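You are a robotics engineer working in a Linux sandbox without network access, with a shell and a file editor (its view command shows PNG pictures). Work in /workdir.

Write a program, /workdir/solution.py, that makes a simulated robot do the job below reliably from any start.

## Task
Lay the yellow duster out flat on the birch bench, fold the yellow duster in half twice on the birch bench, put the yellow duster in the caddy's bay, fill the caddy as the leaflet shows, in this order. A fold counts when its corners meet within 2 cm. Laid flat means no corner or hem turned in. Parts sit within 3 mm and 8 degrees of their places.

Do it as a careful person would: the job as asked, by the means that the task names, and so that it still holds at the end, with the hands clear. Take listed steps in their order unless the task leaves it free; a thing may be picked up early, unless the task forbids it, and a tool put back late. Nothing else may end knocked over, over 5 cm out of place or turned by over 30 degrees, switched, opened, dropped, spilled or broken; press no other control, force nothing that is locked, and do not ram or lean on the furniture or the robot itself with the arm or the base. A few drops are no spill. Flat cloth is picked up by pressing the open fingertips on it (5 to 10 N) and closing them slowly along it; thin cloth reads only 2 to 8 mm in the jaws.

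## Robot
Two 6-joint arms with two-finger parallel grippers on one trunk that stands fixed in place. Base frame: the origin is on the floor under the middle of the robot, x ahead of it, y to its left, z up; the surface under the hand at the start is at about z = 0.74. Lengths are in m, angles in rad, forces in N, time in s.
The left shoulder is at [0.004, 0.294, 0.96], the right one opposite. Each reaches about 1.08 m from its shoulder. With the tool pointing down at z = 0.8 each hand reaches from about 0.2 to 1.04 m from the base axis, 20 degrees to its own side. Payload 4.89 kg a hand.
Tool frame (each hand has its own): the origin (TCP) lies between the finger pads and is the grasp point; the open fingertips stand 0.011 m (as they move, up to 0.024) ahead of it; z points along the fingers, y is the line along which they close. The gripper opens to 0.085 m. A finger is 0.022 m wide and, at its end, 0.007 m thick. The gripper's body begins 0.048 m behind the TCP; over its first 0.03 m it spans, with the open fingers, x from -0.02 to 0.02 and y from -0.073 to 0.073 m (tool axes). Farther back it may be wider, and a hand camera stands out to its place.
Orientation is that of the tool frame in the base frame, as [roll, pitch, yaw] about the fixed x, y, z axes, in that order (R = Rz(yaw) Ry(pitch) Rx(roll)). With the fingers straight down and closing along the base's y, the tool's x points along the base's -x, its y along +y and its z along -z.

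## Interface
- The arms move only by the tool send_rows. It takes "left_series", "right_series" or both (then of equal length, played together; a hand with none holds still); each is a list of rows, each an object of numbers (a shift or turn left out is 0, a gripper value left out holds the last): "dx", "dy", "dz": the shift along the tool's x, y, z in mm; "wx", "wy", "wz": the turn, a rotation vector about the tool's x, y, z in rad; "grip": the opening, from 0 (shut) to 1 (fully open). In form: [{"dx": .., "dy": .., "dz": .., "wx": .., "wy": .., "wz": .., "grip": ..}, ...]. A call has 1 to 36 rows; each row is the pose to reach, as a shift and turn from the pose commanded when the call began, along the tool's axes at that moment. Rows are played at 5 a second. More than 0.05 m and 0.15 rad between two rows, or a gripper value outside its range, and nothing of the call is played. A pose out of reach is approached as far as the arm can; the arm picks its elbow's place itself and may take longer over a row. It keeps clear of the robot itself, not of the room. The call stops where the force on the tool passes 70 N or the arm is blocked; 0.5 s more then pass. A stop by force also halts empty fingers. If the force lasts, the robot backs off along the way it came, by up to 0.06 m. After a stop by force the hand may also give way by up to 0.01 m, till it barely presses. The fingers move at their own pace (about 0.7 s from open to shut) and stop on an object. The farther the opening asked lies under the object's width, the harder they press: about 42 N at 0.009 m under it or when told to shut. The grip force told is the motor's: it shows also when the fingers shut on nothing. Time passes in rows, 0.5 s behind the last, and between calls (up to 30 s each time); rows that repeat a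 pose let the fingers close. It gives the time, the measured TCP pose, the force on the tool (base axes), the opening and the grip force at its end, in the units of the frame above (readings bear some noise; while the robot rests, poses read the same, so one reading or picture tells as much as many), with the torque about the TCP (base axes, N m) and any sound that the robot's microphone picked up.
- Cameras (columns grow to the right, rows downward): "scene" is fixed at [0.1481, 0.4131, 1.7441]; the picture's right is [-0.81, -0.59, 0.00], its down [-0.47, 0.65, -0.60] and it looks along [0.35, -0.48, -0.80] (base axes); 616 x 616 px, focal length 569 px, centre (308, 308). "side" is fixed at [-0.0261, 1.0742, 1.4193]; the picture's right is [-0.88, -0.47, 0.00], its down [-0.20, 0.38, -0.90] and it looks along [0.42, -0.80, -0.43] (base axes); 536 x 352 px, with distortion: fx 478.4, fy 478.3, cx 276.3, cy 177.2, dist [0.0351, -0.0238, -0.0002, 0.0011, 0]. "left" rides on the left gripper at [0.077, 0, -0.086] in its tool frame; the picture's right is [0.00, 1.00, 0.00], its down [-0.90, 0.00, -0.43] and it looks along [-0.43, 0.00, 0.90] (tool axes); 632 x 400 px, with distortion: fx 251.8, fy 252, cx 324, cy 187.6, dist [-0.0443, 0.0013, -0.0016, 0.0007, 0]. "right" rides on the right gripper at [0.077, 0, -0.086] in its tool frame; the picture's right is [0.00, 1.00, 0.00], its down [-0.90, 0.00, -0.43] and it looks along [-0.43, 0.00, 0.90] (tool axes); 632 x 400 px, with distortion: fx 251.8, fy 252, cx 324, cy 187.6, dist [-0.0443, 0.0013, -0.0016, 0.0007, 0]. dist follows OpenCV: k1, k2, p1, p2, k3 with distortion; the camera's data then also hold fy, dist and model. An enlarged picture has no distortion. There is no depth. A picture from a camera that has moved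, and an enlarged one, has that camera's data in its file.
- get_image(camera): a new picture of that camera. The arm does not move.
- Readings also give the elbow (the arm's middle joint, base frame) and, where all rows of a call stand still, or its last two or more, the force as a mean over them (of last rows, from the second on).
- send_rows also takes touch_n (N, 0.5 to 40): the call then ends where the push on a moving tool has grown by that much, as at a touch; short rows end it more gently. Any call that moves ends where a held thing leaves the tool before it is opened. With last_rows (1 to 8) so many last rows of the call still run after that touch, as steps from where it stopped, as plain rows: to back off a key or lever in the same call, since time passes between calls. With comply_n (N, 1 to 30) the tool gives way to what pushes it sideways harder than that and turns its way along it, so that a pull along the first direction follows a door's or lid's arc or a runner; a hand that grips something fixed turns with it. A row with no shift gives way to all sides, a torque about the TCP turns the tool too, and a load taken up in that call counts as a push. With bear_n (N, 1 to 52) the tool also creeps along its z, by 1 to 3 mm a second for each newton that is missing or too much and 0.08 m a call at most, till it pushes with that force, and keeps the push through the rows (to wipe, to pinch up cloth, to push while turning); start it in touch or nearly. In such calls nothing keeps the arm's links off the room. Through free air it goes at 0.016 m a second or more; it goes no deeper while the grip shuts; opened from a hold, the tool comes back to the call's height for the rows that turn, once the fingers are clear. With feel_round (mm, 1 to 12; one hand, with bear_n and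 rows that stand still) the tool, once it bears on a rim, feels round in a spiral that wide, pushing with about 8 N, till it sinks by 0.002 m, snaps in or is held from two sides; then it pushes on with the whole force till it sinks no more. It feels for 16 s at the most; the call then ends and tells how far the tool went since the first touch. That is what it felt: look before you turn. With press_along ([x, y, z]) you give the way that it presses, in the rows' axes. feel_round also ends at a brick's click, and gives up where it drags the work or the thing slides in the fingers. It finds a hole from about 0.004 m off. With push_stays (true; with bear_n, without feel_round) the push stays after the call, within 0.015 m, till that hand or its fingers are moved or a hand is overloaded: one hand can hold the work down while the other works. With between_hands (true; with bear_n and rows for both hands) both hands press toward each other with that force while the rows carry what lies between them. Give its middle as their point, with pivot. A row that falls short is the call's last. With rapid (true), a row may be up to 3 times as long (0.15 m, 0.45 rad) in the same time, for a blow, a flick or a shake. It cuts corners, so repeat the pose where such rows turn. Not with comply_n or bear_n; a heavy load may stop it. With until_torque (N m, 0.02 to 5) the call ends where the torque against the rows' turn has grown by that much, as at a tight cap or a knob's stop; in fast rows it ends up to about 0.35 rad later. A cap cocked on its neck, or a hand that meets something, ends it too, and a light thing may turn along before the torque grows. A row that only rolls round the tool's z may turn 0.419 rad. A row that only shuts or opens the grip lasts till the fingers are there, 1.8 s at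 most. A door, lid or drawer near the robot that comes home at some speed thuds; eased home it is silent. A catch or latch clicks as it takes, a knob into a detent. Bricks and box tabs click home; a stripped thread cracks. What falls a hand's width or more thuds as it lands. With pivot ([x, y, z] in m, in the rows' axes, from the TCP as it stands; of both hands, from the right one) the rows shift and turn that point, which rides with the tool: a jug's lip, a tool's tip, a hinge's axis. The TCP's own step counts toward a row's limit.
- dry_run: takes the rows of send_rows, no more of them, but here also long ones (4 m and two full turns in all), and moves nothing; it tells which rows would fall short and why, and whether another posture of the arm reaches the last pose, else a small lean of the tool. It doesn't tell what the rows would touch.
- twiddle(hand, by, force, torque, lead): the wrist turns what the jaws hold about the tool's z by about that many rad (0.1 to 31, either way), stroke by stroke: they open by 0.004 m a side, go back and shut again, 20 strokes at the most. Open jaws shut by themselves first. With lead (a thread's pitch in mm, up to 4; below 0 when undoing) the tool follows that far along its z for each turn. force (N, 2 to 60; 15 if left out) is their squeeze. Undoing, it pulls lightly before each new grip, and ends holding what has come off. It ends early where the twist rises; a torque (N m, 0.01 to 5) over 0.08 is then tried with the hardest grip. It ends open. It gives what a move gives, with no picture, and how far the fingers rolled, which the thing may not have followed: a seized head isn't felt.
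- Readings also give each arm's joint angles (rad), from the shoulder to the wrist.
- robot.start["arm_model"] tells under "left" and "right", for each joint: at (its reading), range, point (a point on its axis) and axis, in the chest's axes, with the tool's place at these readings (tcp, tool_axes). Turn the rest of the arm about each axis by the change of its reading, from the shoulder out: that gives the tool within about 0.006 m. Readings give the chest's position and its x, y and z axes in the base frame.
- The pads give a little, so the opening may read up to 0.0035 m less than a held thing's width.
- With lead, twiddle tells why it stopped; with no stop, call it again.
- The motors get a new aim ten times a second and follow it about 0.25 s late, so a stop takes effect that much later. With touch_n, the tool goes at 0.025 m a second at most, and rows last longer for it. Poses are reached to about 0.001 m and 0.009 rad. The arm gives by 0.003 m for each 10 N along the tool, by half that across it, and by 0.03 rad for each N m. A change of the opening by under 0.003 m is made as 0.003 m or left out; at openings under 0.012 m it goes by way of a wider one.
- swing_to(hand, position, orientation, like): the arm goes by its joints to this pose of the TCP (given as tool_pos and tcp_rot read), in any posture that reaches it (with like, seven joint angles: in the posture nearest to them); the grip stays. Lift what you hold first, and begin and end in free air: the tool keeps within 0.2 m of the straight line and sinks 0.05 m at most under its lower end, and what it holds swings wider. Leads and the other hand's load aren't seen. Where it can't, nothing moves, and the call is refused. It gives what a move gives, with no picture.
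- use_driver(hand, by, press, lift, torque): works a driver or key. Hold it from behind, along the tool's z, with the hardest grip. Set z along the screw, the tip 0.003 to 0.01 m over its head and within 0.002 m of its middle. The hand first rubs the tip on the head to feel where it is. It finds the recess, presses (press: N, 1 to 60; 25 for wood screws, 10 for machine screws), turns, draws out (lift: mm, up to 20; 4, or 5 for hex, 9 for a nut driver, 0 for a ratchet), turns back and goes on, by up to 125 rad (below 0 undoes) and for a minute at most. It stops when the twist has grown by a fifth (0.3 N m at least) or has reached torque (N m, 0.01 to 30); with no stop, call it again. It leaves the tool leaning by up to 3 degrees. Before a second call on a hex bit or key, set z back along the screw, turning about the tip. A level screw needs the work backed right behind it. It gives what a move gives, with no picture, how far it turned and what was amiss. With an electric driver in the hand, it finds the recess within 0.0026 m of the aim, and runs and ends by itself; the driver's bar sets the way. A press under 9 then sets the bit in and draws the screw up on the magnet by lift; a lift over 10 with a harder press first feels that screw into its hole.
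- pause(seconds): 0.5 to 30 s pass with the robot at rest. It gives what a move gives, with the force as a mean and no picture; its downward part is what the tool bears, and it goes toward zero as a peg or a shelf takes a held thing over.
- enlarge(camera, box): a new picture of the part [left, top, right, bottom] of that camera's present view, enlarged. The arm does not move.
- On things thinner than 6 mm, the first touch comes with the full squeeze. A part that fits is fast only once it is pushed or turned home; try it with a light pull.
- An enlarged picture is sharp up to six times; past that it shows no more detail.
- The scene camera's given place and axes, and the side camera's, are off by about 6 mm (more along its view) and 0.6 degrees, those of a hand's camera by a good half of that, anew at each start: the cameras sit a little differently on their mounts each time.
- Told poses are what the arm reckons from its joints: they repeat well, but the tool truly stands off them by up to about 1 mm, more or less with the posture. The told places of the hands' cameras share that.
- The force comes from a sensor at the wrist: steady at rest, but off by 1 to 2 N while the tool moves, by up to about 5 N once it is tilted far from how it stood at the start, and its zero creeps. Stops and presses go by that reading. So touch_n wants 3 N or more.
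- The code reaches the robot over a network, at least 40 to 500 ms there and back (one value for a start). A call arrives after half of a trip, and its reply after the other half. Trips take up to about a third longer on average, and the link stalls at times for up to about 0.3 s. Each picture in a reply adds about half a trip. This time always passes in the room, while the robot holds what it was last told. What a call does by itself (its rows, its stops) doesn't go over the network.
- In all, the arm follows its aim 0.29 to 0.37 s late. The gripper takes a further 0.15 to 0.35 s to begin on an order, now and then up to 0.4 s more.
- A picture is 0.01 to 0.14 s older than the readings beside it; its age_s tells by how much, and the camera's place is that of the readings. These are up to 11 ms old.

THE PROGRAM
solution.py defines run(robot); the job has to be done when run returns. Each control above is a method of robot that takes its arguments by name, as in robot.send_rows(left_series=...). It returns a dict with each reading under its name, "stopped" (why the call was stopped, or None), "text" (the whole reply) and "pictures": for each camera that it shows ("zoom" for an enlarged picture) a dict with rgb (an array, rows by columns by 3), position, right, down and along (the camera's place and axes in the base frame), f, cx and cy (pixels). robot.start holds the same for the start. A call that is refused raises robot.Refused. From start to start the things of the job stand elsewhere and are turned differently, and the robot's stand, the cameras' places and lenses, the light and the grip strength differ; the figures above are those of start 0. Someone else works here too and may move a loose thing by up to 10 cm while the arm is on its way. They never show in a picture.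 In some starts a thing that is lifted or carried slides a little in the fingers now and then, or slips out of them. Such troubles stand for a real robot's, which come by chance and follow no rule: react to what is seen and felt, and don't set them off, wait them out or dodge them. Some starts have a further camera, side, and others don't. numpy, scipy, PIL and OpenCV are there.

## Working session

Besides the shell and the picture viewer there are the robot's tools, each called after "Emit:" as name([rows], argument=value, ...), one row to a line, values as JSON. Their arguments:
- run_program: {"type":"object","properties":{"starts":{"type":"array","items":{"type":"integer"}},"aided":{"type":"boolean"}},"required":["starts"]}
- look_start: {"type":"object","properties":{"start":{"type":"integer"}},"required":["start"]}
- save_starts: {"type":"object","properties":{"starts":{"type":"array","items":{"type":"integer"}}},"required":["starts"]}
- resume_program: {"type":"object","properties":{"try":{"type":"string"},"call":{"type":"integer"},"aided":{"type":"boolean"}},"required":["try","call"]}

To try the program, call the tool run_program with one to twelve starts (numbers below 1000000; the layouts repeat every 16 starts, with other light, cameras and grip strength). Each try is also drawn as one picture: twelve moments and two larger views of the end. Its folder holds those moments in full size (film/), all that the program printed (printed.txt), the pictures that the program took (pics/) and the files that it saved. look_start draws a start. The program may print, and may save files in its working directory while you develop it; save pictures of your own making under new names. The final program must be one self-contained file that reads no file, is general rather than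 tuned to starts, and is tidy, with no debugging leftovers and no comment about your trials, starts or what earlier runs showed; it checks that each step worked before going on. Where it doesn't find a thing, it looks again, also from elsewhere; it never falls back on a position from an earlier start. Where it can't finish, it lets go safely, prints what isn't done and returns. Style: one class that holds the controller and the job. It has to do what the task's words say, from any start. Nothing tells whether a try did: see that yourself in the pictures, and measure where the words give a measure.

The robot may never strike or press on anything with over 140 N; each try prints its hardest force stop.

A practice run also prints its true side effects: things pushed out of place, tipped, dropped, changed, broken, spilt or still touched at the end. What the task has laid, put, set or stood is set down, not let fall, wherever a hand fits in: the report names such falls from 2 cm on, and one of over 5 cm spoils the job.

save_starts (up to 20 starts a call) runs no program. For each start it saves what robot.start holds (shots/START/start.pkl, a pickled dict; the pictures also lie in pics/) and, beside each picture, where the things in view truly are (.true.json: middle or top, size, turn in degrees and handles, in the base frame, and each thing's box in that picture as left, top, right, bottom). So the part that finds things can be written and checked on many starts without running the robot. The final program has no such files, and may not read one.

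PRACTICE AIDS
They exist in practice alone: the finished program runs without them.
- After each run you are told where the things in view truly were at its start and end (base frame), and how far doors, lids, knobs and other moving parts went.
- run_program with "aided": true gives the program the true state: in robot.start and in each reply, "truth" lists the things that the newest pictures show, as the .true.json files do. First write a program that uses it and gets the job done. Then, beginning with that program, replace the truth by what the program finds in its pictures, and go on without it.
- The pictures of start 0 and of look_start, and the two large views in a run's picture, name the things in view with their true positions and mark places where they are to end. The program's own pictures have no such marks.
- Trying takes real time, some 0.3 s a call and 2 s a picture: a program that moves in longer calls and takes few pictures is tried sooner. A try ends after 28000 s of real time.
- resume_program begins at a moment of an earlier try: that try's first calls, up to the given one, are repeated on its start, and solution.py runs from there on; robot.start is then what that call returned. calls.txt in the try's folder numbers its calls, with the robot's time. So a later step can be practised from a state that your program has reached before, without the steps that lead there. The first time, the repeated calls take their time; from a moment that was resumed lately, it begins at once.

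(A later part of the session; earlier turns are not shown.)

```bash
cd /workdir/dev; cat src/00_head.py src/10_geom.py src/50_ctl.py
```

```text
"""Lay out and fold a duster, put it in a caddy, and fill the caddy with bottles, jars and brushes.

A hand's pose is the vector [x, y, z, yaw, lean x, lean y]: the tool points down, is turned by
yaw about the vertical (at 0 its camera is on the robot's side) and then leans so that the
fingers point along the horizontal vector 'lean', by that vector's length in rad.
"""
import functools
import itertools
from types import SimpleNamespace

import cv2
import numpy as np
from scipy import ndimage, optimize, spatial
from scipy.spatial.transform import Rotation

BENCH = 0.74                       # height of the bench top
BENCH_SIZE = (0.81, 1.31)
SHELF = (0.6, 0.55)                # its front edge, behind and above the front edge of the bench
HANDS = ("left", "right")
OPEN = 0.085
DOWN = np.diag([-1.0, 1.0, -1.0])
UP = np.array([0.0, 0.0, 1.0])


# ---------------------------------------------------------------- geometry

def unit(v):
    v = np.asarray(v, float)
    return v / np.maximum(np.linalg.norm(v, axis=-1, keepdims=True), 1e-12)


def length(v):
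    return np.linalg.norm(v, axis=-1)


def wrap(angle):
    return (angle + np.pi) % (2 * np.pi) - np.pi


def heading(v):
    v = np.asarray(v)
    return np.arctan2(v[..., 1], v[..., 0])


def way(angle):
    """The horizontal unit vector with this heading."""
    return np.stack([np.cos(angle), np.sin(angle)], -1)


def across(v):
    """A horizontal vector turned a quarter turn to the left."""
    v = np.asarray(v)
    return np.stack([-v[..., 1], v[..., 0]], -1)


def turned(v, angle):
    v = np.asarray(v, float)
    return v * np.cos(angle) + across(v) * np.sin(angle)


def at_height(xy, z):
    xy = np.asarray(xy, float)[..., :2]
    return np.concatenate([xy, np.broadcast_to(np.asarray(z, float)[..., None], xy.shape[:-1] + (1,))], -1)


def box_round(middle, half):
    """The corners of an upright box."""
    return middle + np.array(list(itertools.product((-1, 1), repeat=3))) * half


def pose_of(place, yaw=0.0, lean=(0.0, 0.0)):
    return np.array([*place, yaw, *lean], float)


def raised(pose, by, along=UP):
    return pose + np.concatenate([by * along, np.zeros(3)])


def axes_of(pose):
    """The tool's axes (as columns) at a pose, or at each of many."""
    pose = np.asarray(pose, float)
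    flat = pose.reshape(-1, 6)
    swing = Rotation.from_rotvec(np.stack([flat[:, 5], -flat[:, 4], 0 * flat[:, 4]], 1))
    twist = Rotation.from_rotvec(flat[:, 3:4] * UP)
    return ((swing * twist).as_matrix() @ DOWN).reshape(pose.shape[:-1] + (3, 3))


def lean_along(direction):
    return unit(direction[:2]) * np.arccos(np.clip(-direction[2], -1, 1))


def pose_from(place, axes):
    lean = lean_along(axes[:, 2])
    twist = Rotation.from_rotvec([-lean[1], lean[0], 0]).as_matrix() @ axes @ DOWN
    return pose_of(place, heading(twist[:, 0]), lean)


def tip_reach(opening):
    """How far the fingertips stand ahead of the TCP at this opening."""
    return np.sqrt(0.0575 ** 2 - (opening / 2 - 0.0055) ** 2) - 0.033


def tip_pose(tip, yaw, lean, opening):
    """The pose that has the middle of the fingertips at this place."""
    pose = pose_of(tip, yaw, lean)
    pose[:3] -= tip_reach(opening) * axes_of(pose)[:, 2]
    return pose


def hand_balls(opening):
    """Balls (x, y, z, radius in the tool frame) that cover the gripper and its camera."""
    half, tip = opening / 2, tip_reach(opening)
    balls = [(0, 0, -0.092, 0.040), (0, 0, -0.125, 0.042), (0.05, 0, -0.112, 0.018)]
    balls += [(0.082 + dx, dy, -0.098 + dx * 0.48, 0.019) for dx in (-0.011, 0.011) for dy in (-0.011, 0.011)]
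    for side in (-1, 1):
        balls += [(x, side * (half + 0.0037), tip - z, 0.0037)
                  for x in (-0.0075, 0, 0.0075) for z in (0.0037, 0.010, 0.017, 0.025, 0.033)]
        balls += [(x, side * (half + y), tip - z, r) for x in (-0.007, 0.007)
                  for y, z, r in ((0.006, 0.030, 0.006), (0.009, 0.039, 0.008), (0.018, 0.048, 0.009),
                                  (0.024, 0.058, 0.008))]
        balls += [(0, side * (0.045 + half * 0.35), -0.062, 0.016), (0, side * (0.012 + half / 2), -0.058, 0.02)]
    return np.array(balls)


def arm_balls(shoulder, poses):
    """Balls that cover the arm at each pose, their radii, and how far each pose is within reach.

    The arm is solved in the posture that it starts in, with the elbow up.
    """
    side = np.sign(shoulder[1])
    axes = axes_of(poses)
    along = axes[:, :, 2]
    wrist = poses[:, :3] - 0.242 * along
    span = length(wrist[:, :2] - shoulder[:2])
    pan = heading(wrist[:, :2] - shoulder[:2]) + side * np.arcsin(np.minimum(0.134 / span, 1))
    ahead = at_height(way(pan), 0.0)
    inward = -side * np.cross(UP, ahead)
    link = unit(np.cross(along, -side * inward))
    knuckle = wrist - 0.1 * link
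    out, up = np.sum((knuckle - shoulder) * ahead, 1), knuckle[:, 2] - shoulder[2]
    reach = np.hypot(out, up)
    rise = np.arctan2(up, out) + np.arccos(np.clip((0.425 ** 2 + reach ** 2 - 0.392 ** 2) / (0.85 * reach), -1, 1))
    elbow = shoulder + 0.425 * (np.cos(rise)[:, None] * ahead + np.sin(rise)[:, None] * UP)
    forearm_end = knuckle - 0.134 * inward
    roll = np.arctan2(np.sum(np.cross(link, axes[:, :, 0]) * along, 1), -np.sum(link * axes[:, :, 0], 1))
    within = np.min([0.812 - reach, reach - 0.162 + 0.65 * np.minimum(up, 0), out - 0.07, span - 0.19,
                     knuckle[:, 0] - 0.11, (2.98 - np.abs(roll)) * 0.1], 0)
    capsules = [(shoulder + 0.04 * inward, shoulder + 0.16 * inward, 0.062, 3),
                (shoulder + 0.138 * inward, elbow + 0.138 * inward, 0.052, 8),
                (elbow + 0.15 * inward, elbow + 0.02 * inward, 0.06, 3),
                (elbow + 0.007 * inward, forearm_end + 0.007 * inward, 0.041, 10),
                (forearm_end - 0.013 * inward, knuckle, 0.042, 5),
                (knuckle - 0.02 * link, wrist, 0.042, 4),
                (wrist - 0.02 * along, wrist + 0.09 * along, 0.043, 4)]
    centres = np.stack([a + (b - a) * t for a, b, _, n in capsules for t in np.linspace(0, 1, n)], 1)
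    return centres, np.array([r for _, _, r, n in capsules for _ in range(n)]), within


def box_gap(points, centre, yaw, half):
    """Distance of points from a box that is turned about the vertical."""
    offset = points - centre
    local = np.concatenate([turned(offset[..., :2], -yaw), offset[..., 2:]], -1)
    beyond = np.abs(local) - half
    return length(np.maximum(beyond, 0)) + np.minimum(beyond.max(-1), 0)


def hull_gap(points, faces):
    """Distance of points from a convex body, by the planes of its faces."""
    return (points @ faces[:, :3].T + faces[:, 3]).max(-1)


def cylinder_gap(points, foot, axis, height, radius):
    offset = points - foot
    up = offset @ axis
    beyond = np.stack([length(offset - up[..., None] * axis) - radius, np.abs(up - height / 2) - height / 2], -1)
    return length(np.maximum(beyond, 0)) + np.minimum(beyond.max(-1), 0)


class CaddyJob:
    """Controls the two arms and does the job with them."""

    def __init__(self, robot):
        self.robot = robot
        self.reading = dict(robot.start)
        chest = np.array(self.reading["chest axes"]).T
        self.shoulder = {hand: self.reading["chest position"] + chest @ robot.start["arm_model"][hand]["point"][0]
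                         for hand in HANDS}
        self.aim = {hand: self.measured(hand) for hand in HANDS}
        self.aim_known = dict.fromkeys(HANDS, True)
        self.opening = dict.fromkeys(HANDS, OPEN)
        self.mount = {hand: np.zeros(6) for hand in HANDS}
        self.wood = dict.fromkeys(HANDS)
        self.corner = None          # the bench's near right corner
        self.caddy = None           # x, y and yaw
        self.board = None           # x, y and yaw
        self.duster = None          # x and y of its middle
        self.spine = 0.0            # the heading from its middle to its last fold
        self.blocks = {}            # hulls round the things that stay where they are
        self.parts = [SimpleNamespace(paint=paint, kind=kind, socket=socket, foot=None, axis=UP, seated=False, tried=[])
                      for paint, kind, socket in PARTS]
        self.load = None            # the part in the right hand, with its foot and axis in the tool frame

    # ------------------------------------------------------------ moving

    def measured(self, hand):
        axes = Rotation.from_euler("xyz", self.reading[hand + "_tcp_rot"]).as_matrix()
        return self.unwound(hand, pose_from(self.reading[hand + "_tool_pos"], axes))

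    def force(self, hand):
        return np.array(self.reading[hand + "_contact_force"])

    def width(self, hand):
        return self.reading[hand + "_grip_width"]

    def pan(self, hand, wrist):
        """The heading of the arm when its wrist is over this place."""
        out = wrist[..., :2] - self.shoulder[hand][:2]
        return heading(out) + np.sign(self.shoulder[hand][1]) * np.arcsin(np.minimum(0.134 / length(out), 1))

    def unwound(self, hand, poses):
        """The same poses, with yaw counted from the middle of the wrist's range."""
        poses = np.array(poses, float)
        pan = self.pan(hand, poses[..., :3] - 0.242 * axes_of(poses)[..., 2])
        poses[..., 3] = pan + wrap(poses[..., 3] - pan)
        return poses

    def play(self, rows, grips=None, **options):
        """Send each hand through its poses, one a row; tells why the robot stopped early, if it did."""
        count = len(next(iter(rows.values())))
        for first in range(0, count, 36):
            series = {}
            for hand, poses in rows.items():
                poses = np.asarray(poses)[first:first + 36]
                axes = axes_of(self.aim[hand])
                steps = np.hstack([(poses[:, :3] - self.aim[hand][:3]) @ axes * 1000,
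                                   Rotation.from_matrix(axes.T @ axes_of(poses)).as_rotvec()])
                series[hand + "_series"] = [dict(zip(("dx", "dy", "dz", "wx", "wy", "wz"), step))
                                            for step in steps.tolist()]
                if grips is not None:
                    for row, opening in zip(series[hand + "_series"], grips[first:first + 36]):
                        row["grip"] = float(np.clip(opening / OPEN, 0, 1))
                        self.opening[hand] = opening
                self.aim[hand] = poses[-1].copy()
            reply = self.robot.send_rows(**series, **options)
            self.reading.update(reply)
            for hand in rows:
                cut_short = reply["stopped"] or "bear_n" in options or hand + " hand out of reach" in reply["text"]
                if cut_short or not self.aim_known[hand]:
                    self.aim[hand] = self.measured(hand)
                    self.aim_known[hand] = not cut_short and length(self.force(hand)) < 3
            if reply["stopped"]:
                return reply["stopped"]
        return None

    def rows_through(self, goals, speed, starts=None):
        """Rows that lead each hand through its waypoints, all in step, easing in and out."""
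        ways = {hand: np.vstack([(starts or self.aim)[hand], poses]) for hand, poses in goals.items()}
        for points in ways.values():
            points[:, 3] = np.unwrap(points[:, 3])
        legs = [np.diff(points, axis=0) for points in ways.values()]
        spans = np.max([np.maximum(length(leg[:, :3]) / speed, (np.abs(leg[:, 3]) + length(leg[:, 4:])) / 0.72)
                        for leg in legs], 0) + 1e-6
        knots = np.concatenate([[0], np.cumsum(spans)])
        count = int(np.ceil(knots[-1] * 5))
        pace = np.array([0.5] + [1.0] * (count - 1) + [0.5]) if count > 2 else np.ones(count)
        times = np.cumsum(pace) / pace.sum() * knots[-1]
        return {hand: np.stack([np.interp(times, knots, column) for column in points.T], 1)
                for hand, points in ways.items()}

    def move(self, goals, speed=0.24, grip=None, **options):
        rows = self.rows_through(goals, speed)
        count = len(next(iter(rows.values())))
        return self.play(rows, None if grip is None else [grip] * count, **options)

    def set_grip(self, hands, openings, **options):
        """Work the fingers through these openings while the hands stand still."""
        return self.play({hand: [self.aim[hand]] * len(openings) for hand in hands}, openings, **options)

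    # ------------------------------------------------------------ looking

    def look(self, hand, at=None):
        """A picture from a hand's camera; given points, an enlarged one that just shows them."""
        if at is None:
            picture = self.robot.get_image(camera=hand)["pictures"][hand]
        else:
            whole = self.camera_of(hand)
            pixels = project(whole, at)
            size = np.array(whole.rgb.shape[1::-1])
            low, high = pixels.min(0), pixels.max(0)
            half = size / 2 * np.clip(np.max((high - low) / size), 1 / 6, 1)
            middle = np.clip((low + high) / 2, half, size - half)
            box = np.round([*(middle - half), *(middle + half)]).astype(int).tolist()
            picture = self.robot.enlarge(camera=hand, box=box)["pictures"]["zoom"]
        view = mounted(view_from(picture), self.mount[hand])
        view.wood, view.clear = self.wood[hand], clear_of_fingers(view, self.measured(hand), self.width(hand))
        return view

    def camera_of(self, hand, pose=None):
        """The hand's camera as it would stand at a pose."""
        view, start = view_from(self.robot.start["pictures"][hand]), self.robot.start
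        first = Rotation.from_euler("xyz", start[hand + "_tcp_rot"]).as_matrix()
        pose = self.aim[hand] if pose is None else pose
        change = axes_of(pose) @ first.T
        view.told_eye = pose[:3] + change @ (view.told_eye - start[hand + "_tool_pos"])
        view.told_axes = view.told_axes @ change.T
        return mounted(view, self.mount[hand])

    @staticmethod
    def viewpoint(target, distance, yaw, slant=(0.0, 0.0)):
        """The pose that has the target in the clear part of the picture, seen along a slant from above."""
        axes = axes_of(pose_of(target, yaw, slant))
        axes = axes @ Rotation.from_rotvec([0, 0.2, 0]).as_matrix()
        sight = axes_of(pose_of(target, yaw, slant))[:, 2]
        return pose_from(target - distance * sight - axes @ [0.077, 0, -0.086], axes)
```

```bash
cd /workdir/dev; cat src/55_room.py src/35_duster.py; cat devlib.py; cat e10.py
```

```text
    # ------------------------------------------------------------ keeping clear

    def balls(self, hand, poses, opening):
        """Centres and radii of balls that cover a hand, its load and its arm at each pose, and the reserve of reach."""
        poses, own = np.atleast_2d(poses), hand_balls(opening)
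        if self.load and hand == "right":
            kind = self.load.part.kind
            heights = np.arange(0.6 * kind.radius, kind.height, 0.008)[:, None]
            own = np.vstack([own, np.hstack([self.load.foot + heights * self.load.axis, 0 * heights + kind.radius])])
        centres, radii, within = arm_balls(self.shoulder[hand], poses)
        placed = poses[:, None, :3] + own[:, :3] @ axes_of(poses).transpose(0, 2, 1)
        return np.concatenate([placed, centres], 1), np.concatenate([own[:, 3], radii]), within

    def room_gap(self, points, but=None):
        """How far points are from the walls, the shelf and the things on the bench, but for one part."""
        x, y, z = np.moveaxis(points - at_height(self.corner, BENCH), -1, 0)
        gaps = [y, BENCH_SIZE[0] - x, np.maximum(SHELF[0] - x, SHELF[1] - z)]
        gaps += [hull_gap(points, hull.equations) for hull in self.blocks.values()]
        if self.caddy is not None:
            gaps.append(np.maximum(box_gap(points, at_height(self.caddy, BENCH), self.caddy[2], [*CADDY_HALF, CADDY_TOP - BENCH]),
                                   -box_gap(points, on_caddy(self.caddy, BAY_MIDDLE, BENCH), self.caddy[2], [*BAY_HALF, 1])))
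        if self.board is not None:
            gaps.append(box_gap(points, at_height(self.board, BENCH), self.board[2], [*BOARD_HALF, BOARD_TOP - BENCH]))
            gaps.append(box_gap(points, on_caddy(self.board, HOLDER[0], BOARD_TOP), self.board[2], HOLDER[1]))
        gaps += [cylinder_gap(points, part.foot, part.axis, part.kind.height, max(part.kind.radius, 0.009))
                 for part in self.parts if part.foot is not None and part is not but]
        return np.min(gaps, 0)

    def gaps(self, hand, poses, opening, but=None):
        """For each pose and each ball of the hand and arm, its gap to the room; below zero where out of reach."""
        centres, radii, within = self.balls(hand, poses, opening)
        gaps = self.room_gap(centres, but)
        gaps = np.where(radii > 0.01, np.minimum(gaps, centres[..., 2] - BENCH), gaps) - radii
        return np.where(within[:, None] > 0, gaps, within[:, None] - 0.1)

    def clearance(self, hand, poses, opening, but=None):
        return self.gaps(hand, poses, opening, but).min(1)

    def apart(self, left, right, opening, crosswise=False):
        """The gap between the two arms at pairs of poses, or at every left pose with every right one."""
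        (a, a_radii, _), (b, b_radii, _) = self.balls("left", left, opening), self.balls("right", right, opening)
        in_a, in_b = ((radii > 0.007) | (np.arange(len(radii)) % 7 == 0) for radii in (a_radii, b_radii))
        a, b, both = a[:, in_a], b[:, in_b], a_radii[in_a, None] + b_radii[in_b]

        def gaps(one, other):
            squares = np.sum(one ** 2, -1)[..., None] + np.sum(other ** 2, -1)[..., None, :]
            return (np.sqrt(np.abs(squares - 2 * one @ np.swapaxes(other, -1, -2))) - both).min((-1, -2))

        return np.array([gaps(one, b) for one in a]) if crosswise else gaps(a, b)

    def leeway(self, rows, opening, but=None):
        """For each row, the least gap to the room and between the arms; a hand without rows stands still."""
        left, right = (rows.get(hand, self.aim[hand]) for hand in HANDS)
        return np.min([self.apart(left, right, opening),
                       *(self.clearance(hand, poses, opening, but) for hand, poses in rows.items())], 0)

    def legs_to(self, goals, opening, margin=0.014):
        """The stops (up, across, down) of the lowest clear way from where the hands are to their goals."""
        ends = {hand: self.unwound(hand, [self.aim[hand], goal]) for hand, goal in goals.items()}
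        lowest = min(poses[:, 2].min() for poses in ends.values())
        at_ends = self.leeway(ends, opening) - 0.002
        detours = itertools.product([0, *np.arange(lowest + 0.02, 1.0, 0.02), 1.03, 1.12], (0, -0.08, 0.08, -0.16, 0.2))
        ways = []
        for height, aside in sorted(detours, key=lambda detour: max(detour[0], lowest) + 2 * abs(detour[1])):
            stops = {}
            for hand, (first, last) in ends.items():
                middle = raised((first + last) / 2, aside, np.array([-0.5, np.sign(self.shoulder[hand][1]), 0]))
                stops[hand] = np.array([first, middle, last, last])
                stops[hand][:3, 2] = np.maximum(stops[hand][:3, 2], height)
            rows = self.rows_through(stops, 0.06)
            run = np.cumsum(np.max([length(np.diff(poses[:, :4], axis=0, prepend=poses[:1, :4]) * (1, 1, 1, 0.05))
                                    for poses in rows.values()], 0))
            needed = np.minimum(margin, np.minimum(at_ends[0] + 0.08 * run, at_ends[1] + 0.08 * (run[-1] - run)))
            gaps = self.leeway(rows, opening)
            ways.append((np.min(gaps - needed), gaps.min(), stops))
            if ways[-1][0] >= 0:
                break
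        spare, gap, stops = max(ways, key=lambda tried: tried[0])
        if spare < 0 and gap < min(0.002, *at_ends):
            raise RuntimeError("there is no clear way for the arm")
        return [{hand: poses[leg] for hand, poses in stops.items()} for leg in ([0], [1, 2], [3])]

    def travel(self, goals, grip=None):
        """Bring hands to their goals through free air, by a detour where the straight way isn't clear."""
        rows, starts = {hand: [] for hand in goals}, self.aim
        for leg in self.legs_to(goals, max(map(self.width, goals)) if grip is None else grip):
            for hand, poses in self.rows_through(leg, 0.24, starts).items():
                rows[hand] += [*poses, poses[-1]]
            starts = {hand: poses[-1] for hand, poses in leg.items()}
        stopped = self.play(rows, None if grip is None else [grip] * len(rows[hand]))
        if stopped or any(length(self.measured(hand)[:3] - goal[:3]) > 0.01 for hand, goal in goals.items()):
            raise RuntimeError(f"the arm didn't get to its goal: {stopped or 'out of reach'}")

    def parked(self, hand):
        return pose_of((0.38, 0.36 * np.sign(self.shoulder[hand][1]), 1.04))

    def face(self, hand, target, distance, slant=(0.0, 0.0), yaw=0.0):
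        """Bring a hand's camera before a target, as nearly from this side as there is room; the other hand gives way."""
        other = HANDS[hand == "left"]
        if length(self.aim[other][:3] - self.parked(other)[:3]) > 0.02:
            self.travel({other: self.parked(other)})
        shifts = plan_grid((-0.6, -0.6), (0.61, 0.61), 0.1).reshape(-1, 2)
        for shift in shifts[np.argsort(length(shifts))]:
            goal = {hand: self.viewpoint(target, distance, yaw, slant + shift)}
            if self.leeway(goal, OPEN).min() > 0.025:
                return self.travel(goal, None if self.load else OPEN)
        raise RuntimeError("the camera can't be brought into place")

    def look_round(self, hand, target, half, distance, slants):
        """Enlarged views of a box round the target, along each of these slants."""
        views = []
        for slant in slants:
            self.face(hand, target, distance, np.array(slant))
            views.append(self.look(hand, box_round(target, half)))
        return views

    # ------------------------------------------------------------ the survey

    def survey(self):
        """Look over the bench from high up, and find the things on it and the errors of the hands' cameras."""
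        views = {hand: [] for hand in HANDS}
        for x, sides, slant in ((0.46, (0.5, -0.36), 0.0), (0.76, (0.42, -0.2), 0.4)):
            self.move({hand: self.viewpoint(at_height((x, y), BENCH), 0.55, 0, (slant, 0)) for hand, y in zip(HANDS, sides)})
            for hand in HANDS:
                views[hand].append(self.look(hand))
        self.move({"left": self.viewpoint(at_height((0.5, 0.06), BENCH), 0.52, 0), "right": self.parked("right")})
        views["left"].append(self.look("left"))
        for hand in HANDS:
            self.wood[hand] = wood_tone(views[hand])
            for view in views[hand]:
                view.wood = self.wood[hand]
        views = views["left"] + views["right"]
        self.corner = find_corner(views)
        self.duster = self.corner + (0.22, 0.9)
        hulls = {"leaflet": find_leaflet(views, self.corner), "shirt": find_shirt(views, self.corner)}
        self.blocks = {name: hull for name, hull in hulls.items() if hull}
        self.find_caddy("left")
        for hand in HANDS:
            self.calibrate(hand)

    def find_caddy(self, hand):
        """Search the bench for the caddy, beginning where it was last seen."""
        places = [self.corner + (0.22, y) for y in (0.68, 0.45, 0.9)]
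        for near in places if self.caddy is None else [self.caddy[:2], *places]:
            for slant in ((0, 0), (0.2, -0.3)):
                view, = self.look_round(hand, at_height(near, CADDY_TOP), (0.22, 0.24, 0), 0.48, [slant])
                caddy, count = search_caddy(view, near - 0.26, near + 0.26)
                if count > 3.5:
                    return self.put_caddy(caddy)
        raise RuntimeError("the caddy isn't to be seen")

    def put_caddy(self, caddy):
        """Note the caddy's pose, and with it those of the parts in it."""
        self.caddy = caddy
        for part in self.parts:
            if part.seated:
                part.foot, part.axis = on_caddy(caddy, part.socket, SOCKET_FLOOR), UP

    def sight_caddy(self, view, tolerance=0.0006):
        """The view with the numbers and pixel places of the caddy's dots in it, or None if it shows too few."""
        caddy = self.caddy
        for _ in range(2):
            numbers, pixels = sight_dots(view, caddy)
            if len(numbers) >= 3:
                caddy, _, miss = fit_caddy([(view, numbers, pixels)], caddy)
                if miss < tolerance:
                    self.put_caddy(caddy)
                    return view, numbers, pixels
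            middle = on_caddy(self.caddy, DOT_PLACES.mean(0))[:2]
            caddy = search_caddy(view, middle - 0.17, middle + 0.17)[0]
        return None

    def calibrate(self, hand):
        """Find how the hand's camera sits on its mount, from views of the caddy's dots with the hand turned."""
        side = np.sign(self.shoulder[hand][1])
        for _ in range(3):
            sightings = []
            for yaw, slant in ((0, (0, 0)), (1.5, (0.2, -0.2 * side)), (-1.5, (0.2, -0.2 * side))):
                middle = on_caddy(self.caddy, DOT_PLACES.mean(0))
                self.face(hand, middle, 0.27, np.array(slant), yaw - 0.4 * side)
                sightings.append(self.sight_caddy(self.look(hand, box_round(middle, (0.11, 0.11, 0))), 0.003))
            if all(sightings):
                caddy, mount, miss = fit_caddy(sightings, self.caddy, self.mount[hand])
                self.log('cal', hand, caddy, mount, miss, [len(s[1]) for s in sightings])
                if miss < 0.0005:
                    self.mount[hand] = mount
                    return self.put_caddy(caddy)
            self.find_caddy(hand)
        raise RuntimeError("the caddy can't be measured")


# ---------------------------------------------------------------- the duster

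DUSTER = 0.28                      # its side
PINCH = 0.05                       # the opening from which the fingers pinch it up
STRIDE = 0.002                     # between the points of its outline


def duster_cover(view, grid, floor):
    """From 0 to 1: how surely the duster covers each cell of a map of the bench in a view."""
    rgb = sample(view.rgb, project(view, at_height(grid, floor + 0.001)))
    tone = tones(cv2.GaussianBlur(rgb.astype(np.float32), (0, 0), 0.8))
    yellow = tone[..., 2] - tone[..., 1]
    wood = np.percentile(yellow[(rgb.max(-1) > 50) & (tone[..., 1] > 0.1)], 20)
    return np.clip((yellow - wood - 0.1) / 0.4, 0, 1) * (tone[..., 1] > 0) * (rgb.max(-1) > 12)


def trace_duster(views, grid, floor):
    """The duster's outline (anticlockwise), its thickness just inside each point of that, and its map of heights."""
    step = grid[1, 0, 0] - grid[0, 0, 0]
    cover = np.mean([duster_cover(view, grid, floor) for view in views], 0)
    mask = largest_patch(ndimage.binary_opening(cover > 0.5))
    heights, agreement = height_map(views, grid, floor + np.concatenate([np.arange(-2, 12), np.arange(12, 56, 1.5)]) / 1000)
    heights = np.where(agreement > 0.15, heights - floor, 0.02)
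    contours = cv2.findContours(np.uint8(mask), cv2.RETR_EXTERNAL, cv2.CHAIN_APPROX_NONE)[0]
    cells = ndimage.gaussian_filter1d(max(contours, key=len)[:, 0, ::-1] * 1.0, 1.5, axis=0, mode="wrap")
    if np.sum(across(cells) * np.roll(cells, -1, 0)) < 0:
        cells = cells[::-1]
    run = np.concatenate([[0], np.cumsum(length(np.diff(cells, axis=0)))])
    cells = np.stack([np.interp(np.arange(0, run[-1], STRIDE / step), run, column) for column in cells.T], 1)
    inward = way(corner_angles(cells, 0.012)[1])
    thickness = np.median([ndimage.map_coordinates(heights, (cells + inward * depth / step).T, order=0)
                           for depth in (0.005, 0.008, 0.011)], 0)
    return SimpleNamespace(outline=grid[0, 0] + cells * step, thickness=thickness, cells=grid[mask], heights=heights[mask],
                           H=heights, A=agreement, cover=cover)


def corner_angles(outline, span=0.022):
    """The inner angle at each point of an outline, and the heading that halves it."""
    count = round(span / STRIDE)
    ahead, behind = (heading(np.roll(outline, shift, 0) - outline) for shift in (-count, count))
    angles = (behind - ahead) % (2 * np.pi)
    return angles, ahead + angles / 2


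def find_hems(duster):
    """Stretches of the outline to take the duster by, the most promising first.

    Each is a score and the numbers of its first and last point.
    """
    outline, count = duster.outline, len(duster.outline)
    thin = np.clip((0.007 - duster.thickness) / 0.004, 0, 1)
    angles = corner_angles(outline)[0]
    corners = np.flatnonzero((angles == ndimage.minimum_filter1d(angles, 15, mode="wrap")) & (angles < 2.1))
    sure = np.exp(-(np.maximum(angles - 1.6, 0) / 0.35) ** 2) * (0.5 + 0.5 * ndimage.uniform_filter1d(thin, 21, mode="wrap"))
    ends = sorted({*corners, *(i for i in range(0, count, 6) if angles[i] > 2.3)})
    hems = []
    for first, last in itertools.permutations(ends, 2):
        between = np.arange(first, first + (last - first) % count + 1) % count
        run = len(between) * STRIDE
        if length(outline[last] - outline[first]) < 0.14 or run > 1.08 * DUSTER or not {first, last} & {*corners}:
            continue
        kink = np.abs(angles[between[10:-10]] - np.pi).max()
        chance = (0.35 + 0.65 * np.clip(thin[between].mean() / 0.45, 0, 1)) / (1 + (kink / 0.6) ** 4)
        worth = run + sum(0.1 * sure[i] if i in corners else 0.04 * (thin[i] - 1) for i in (first, last))
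        hems.append((chance * worth, first, last))
    chosen = []
    for score, *ends in sorted(hems, reverse=True):
        if all(length(outline[ends] - outline[others]).max() > 0.025 for _, *others in chosen):
            chosen.append((score, *ends))
    return chosen


def four_corners(outline):
    """The corners (anticlockwise) of a four-sided outline."""
    slant = np.radians(cv2.minAreaRect(np.float32(outline))[2]) + np.pi / 4
    return outline[np.argmax(outline @ way(slant + np.arange(4) * np.pi / 2).T, 0)]


import pickle, time
np.set_printoptions(precision=4,suppress=True,linewidth=200)
class Spy:
    "wraps the robot: logs calls, keeps the truth"
    def __init__(s,robot):
        s._r=robot; s.start=robot.start; s.Refused=robot.Refused; s.truth=robot.start.get('truth'); s.n=0; s.f=open('log.txt','a',buffering=1); s.t=0
    def __getattr__(s,k):
        f=getattr(s._r,k)
        def g(**kw):
            r=f(**kw); s.n+=1; s.t=r.get('time_s',s.t)
            if r.get('truth'): s.truth=r['truth']
            odd=[l[:170] for l in r['text'].split('\n') if not l.startswith(('left_','right_','chest','time_s','left joints','right joints','taken','stops so far')) and ' times; it has' not in l]
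            if odd and 'changed by as much' not in odd[0]: s.log('   !',k,odd)
            return r
        return g
    def log(s,*a): print(f'[{s.n} {s.t:.0f}]',*a,file=s.f)
    def thing(s,n):
        t=[t for t in (s.truth or []) if n in t['name']]
        return t[0] if t else None
class Dev(CaddyJob):
    def __init__(s,robot,origin=None,call=0):
        spy=Spy(robot); now=dict(robot.start)
        if origin:
            spy.start=pickle.load(open('/workdir/runs/%s/start.pkl'%origin,'rb'))
        else: pickle.dump(dict(robot.start),open('start.pkl','wb'))
        super().__init__(spy); s.k=0; s.log=s.robot.log; s.tag=''
        if origin:
            s.reading.update(now); s.aim={h:s.measured(h) for h in HANDS}; s.opening={h:s.width(h) for h in HANDS}
            import glob
            V=[pickle.load(open(f,'rb')) for f in sorted(glob.glob('/workdir/runs/%s/view*.pkl'%origin))]
            s.restore([v for v in V if v['call']<=call][-1]['state'])
    def restore(s,S):
        s.corner,s.caddy,s.board,s.wood,s.mount=S['corner'],S['caddy'],S['board'],S['wood'],S['mounts']
        s.blocks={k:spatial.ConvexHull(p) for k,p in S['blocks'].items()}
        s.duster,s.spine=S.get('duster'),S.get('spine')
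        for p,q in zip(s.parts,S['parts']): p.foot,p.axis,p.seated=q
    def look(s,hand,at=None):
        v=super().look(hand,at); s.k+=1; v.hand,v.pose,v.opening=hand,s.measured(hand),s.width(hand)
        d={k:x for k,x in vars(v).items() if isinstance(x,(np.ndarray,tuple,str,float)) and (k=='rgb' or np.size(x)<100)}; d['state']=dict(duster=s.duster,spine=s.spine,corner=s.corner,caddy=s.caddy,board=s.board,blocks={k:h.points for k,h in s.blocks.items()},wood=s.wood,mounts=s.mount,parts=[(p.foot,p.axis,p.seated) for p in s.parts])
        d['rgb']=cv2.imencode('.png',v.rgb)[1]; d['truth']=s.robot.truth; d['call']=s.robot.n; d['tag']=s.tag; d['mount']=s.mount[hand]
        pickle.dump(d,open('view%03d.pkl'%s.k,'wb')); return v
    def cl(s,tag=''):
        t=s.robot.thing('duster')
        if t: s.log(tag,'duster',t['own_corners'],t['lies_open'],t['top_z'])
    def st(s,h,tag=''): s.log(tag,h,s.measured(h),'err',(s.measured(h)-s.aim[h])[:3]*1000,'F',s.force(h),'w',s.width(h))
    def note(s,**k):
        pickle.dump(k,open('note%03d.pkl'%s.k,'wb'))
    def film(s,tag):
        if getattr(s,'filming',False):
            for c in ('side','scene'):
                if c in s.robot.start['pictures']:
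                    cv2.imwrite('film%03d_%s.jpg'%(s.robot.n,tag),s.robot.get_image(camera=c)['pictures'][c]['rgb'][...,::-1]); break
    def true_room(s):
        T=s.robot.thing; b=np.array(T('bench')['top'][:2]); s.corner=b-np.array(BENCH_SIZE)/2
        c=T('finishing caddy'); bay=np.array(T('bay')['top']); s.caddy=np.array([*c['centre'][:2],heading(bay-c['centre'])-np.pi/2])
        P=s.corner+np.array([[0.48,1.16],[0.47,1.2],[0.43,1.25],[0.35,1.28],[0.32,1.26],[0.29,1.23],[0.28,1.17],[0.35,1.09],[0.41,1.08],[0.45,1.08]])
        s.blocks={'shirt':spatial.ConvexHull(np.vstack([at_height(P,BENCH-0.05),at_height(P,BENCH+0.04),at_height((P+P.mean(0))/2,BENCH+0.08)]))}
        l=T('leaflet')
        if l:
            y=np.radians(l['yaw'])+np.pi/2; c=np.array(l['centre'][:2])
            s.blocks['leaflet']=spatial.ConvexHull([at_height(c+turned((x,w),y),z) for w in(-.21,.21) for x,z in((-.097,BENCH-.05),(-.097,BENCH+.005),(.097,BENCH-.05),(.097,1.005),(.07,1.005))])
    def true_part(s,p):
        n={'white':'clear'}.get(p.paint,p.paint); T=[t for t in (s.robot.truth or []) if n in t['name'] and t['name'].split()[-1] in('bottle','jar','brush')]
        if not T: return None
        return T[0] if p.foot is None else min(T,key=lambda t:length(np.array(t['centre'])-p.foot))
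    def ptext(s,p):
        if p.foot is None: return p.paint[:4]+' NONE'
        t=s.true_part(p); e=(p.foot+p.axis*p.kind.height/2-t['centre'])*1000 if t else np.zeros(3)
        return '%s %.2f e%.1f,%.1f,%.1f t%.0f/%s'%(p.paint[:4],getattr(p,'fit',0),*e,np.degrees(np.arccos(p.axis[2])),t and t['tilt'])
    def parts_log(s,n): s.log('parts',n,s.board,' | '.join(s.ptext(p) for p in s.parts if not p.seated))
    def part_log(s,p,f): s.log('inspect',f,s.ptext(p),p.foot)
    def true_stage(s):
        t=s.robot.thing('duster')
        if not t: return None
        c=np.array(t['own_corners']); d=length(c[:,None]-c[None])
        half=min(max(d[0,1],d[2,3]),max(d[0,3],d[1,2])); inb=s.in_bay(np.array(t['centre'][:2]))
        return SimpleNamespace(open=t['lies_open'],half=half,quarter=d.max(),top=t['top_z'],bay=inb,cz=c[:,2].max())
    def shape_log(s,d,tag):
        c=four_corners(d.outline); r=cv2.minAreaRect(np.float32(d.outline)); T=s.true_stage()
        s.log('SHAPE',tag,'area %.3f'%(len(d.cells)*1e-6/DUSTER**2),'rect',np.sort(r[1]).round(3),'sides',length(c-np.roll(c,1,0)).round(3),'diag',length(c-np.roll(c,2,0))[:2].round(3),'h98 %.3f'%np.percentile(d.heights,98),
              'TRUE',T and 'open %.2f half %.3f quarter %.3f top %.3f cz %.3f bay %d'%(T.open,T.half,T.quarter,T.top,T.cz,T.bay))
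        return T
def shot_dev(robot,k):
    import json,glob
    j=Dev.__new__(Dev); spy=Spy(robot); now=dict(robot.start); spy.start=pickle.load(open(f'/workdir/shots/{k}/start.pkl','rb'))
    CaddyJob.__init__(j,spy); j.k=0; j.log=spy.log; j.tag=''; j.reading.update(now); j.aim={h:j.measured(h) for h in HANDS}; j.opening={h:j.width(h) for h in HANDS}
    T={}
    for f in glob.glob(f'/workdir/shots/{k}/pics/*.true.json'):
        J=json.load(open(f)); J=J if isinstance(J,list) else [v for v in J.values() if isinstance(v,list)][0]
        for t in J: T[t['name']]=t
    spy.truth=list(T.values()); j.true_room(); j.duster=j.corner+(.2,.93); return j
def pop_variant():
    import os,fcntl
    with open('/workdir/dev/queue.txt','r+') as f:
        fcntl.flock(f,fcntl.LOCK_EX); L=f.read().split('\n'); f.seek(0); f.truncate(); f.write('\n'.join(L[1:])); return L[0]
def run(robot):
    j=Dev(robot); j.filming=False
    variant='ABC'[int(abs(robot.start['left_tool_pos'][0])*1e4)%3]
    try:
        j.tag='survey'; j.survey(); j.find_parts(); j.log('room',j.corner,j.caddy,list(j.blocks),variant)
        done=0; fails=0
        for it in range(12):
            j.tag='it%d'%it
            d=j.see_duster(); T=j.shape_log(d,'%s stage %d'%(j.tag,done))
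            ok=[True,T.open>=0.95,T.half<0.04 and T.open>0.44,T.quarter<0.05 and T.open>0.2,T.bay]
            done=next(n for n in (done+1,done,0) if ok[n])
            if done==4 or it==11: break
            deeper=0.006*(fails%3)
            got=j.stow(d,deeper,variant) if done==3 else j.fold(d,deeper,done-1) if done else j.spread(d,deeper)
            fails=0 if got else fails+1
    except Exception as e:
        import traceback; j.log('ERR',traceback.format_exc())
```

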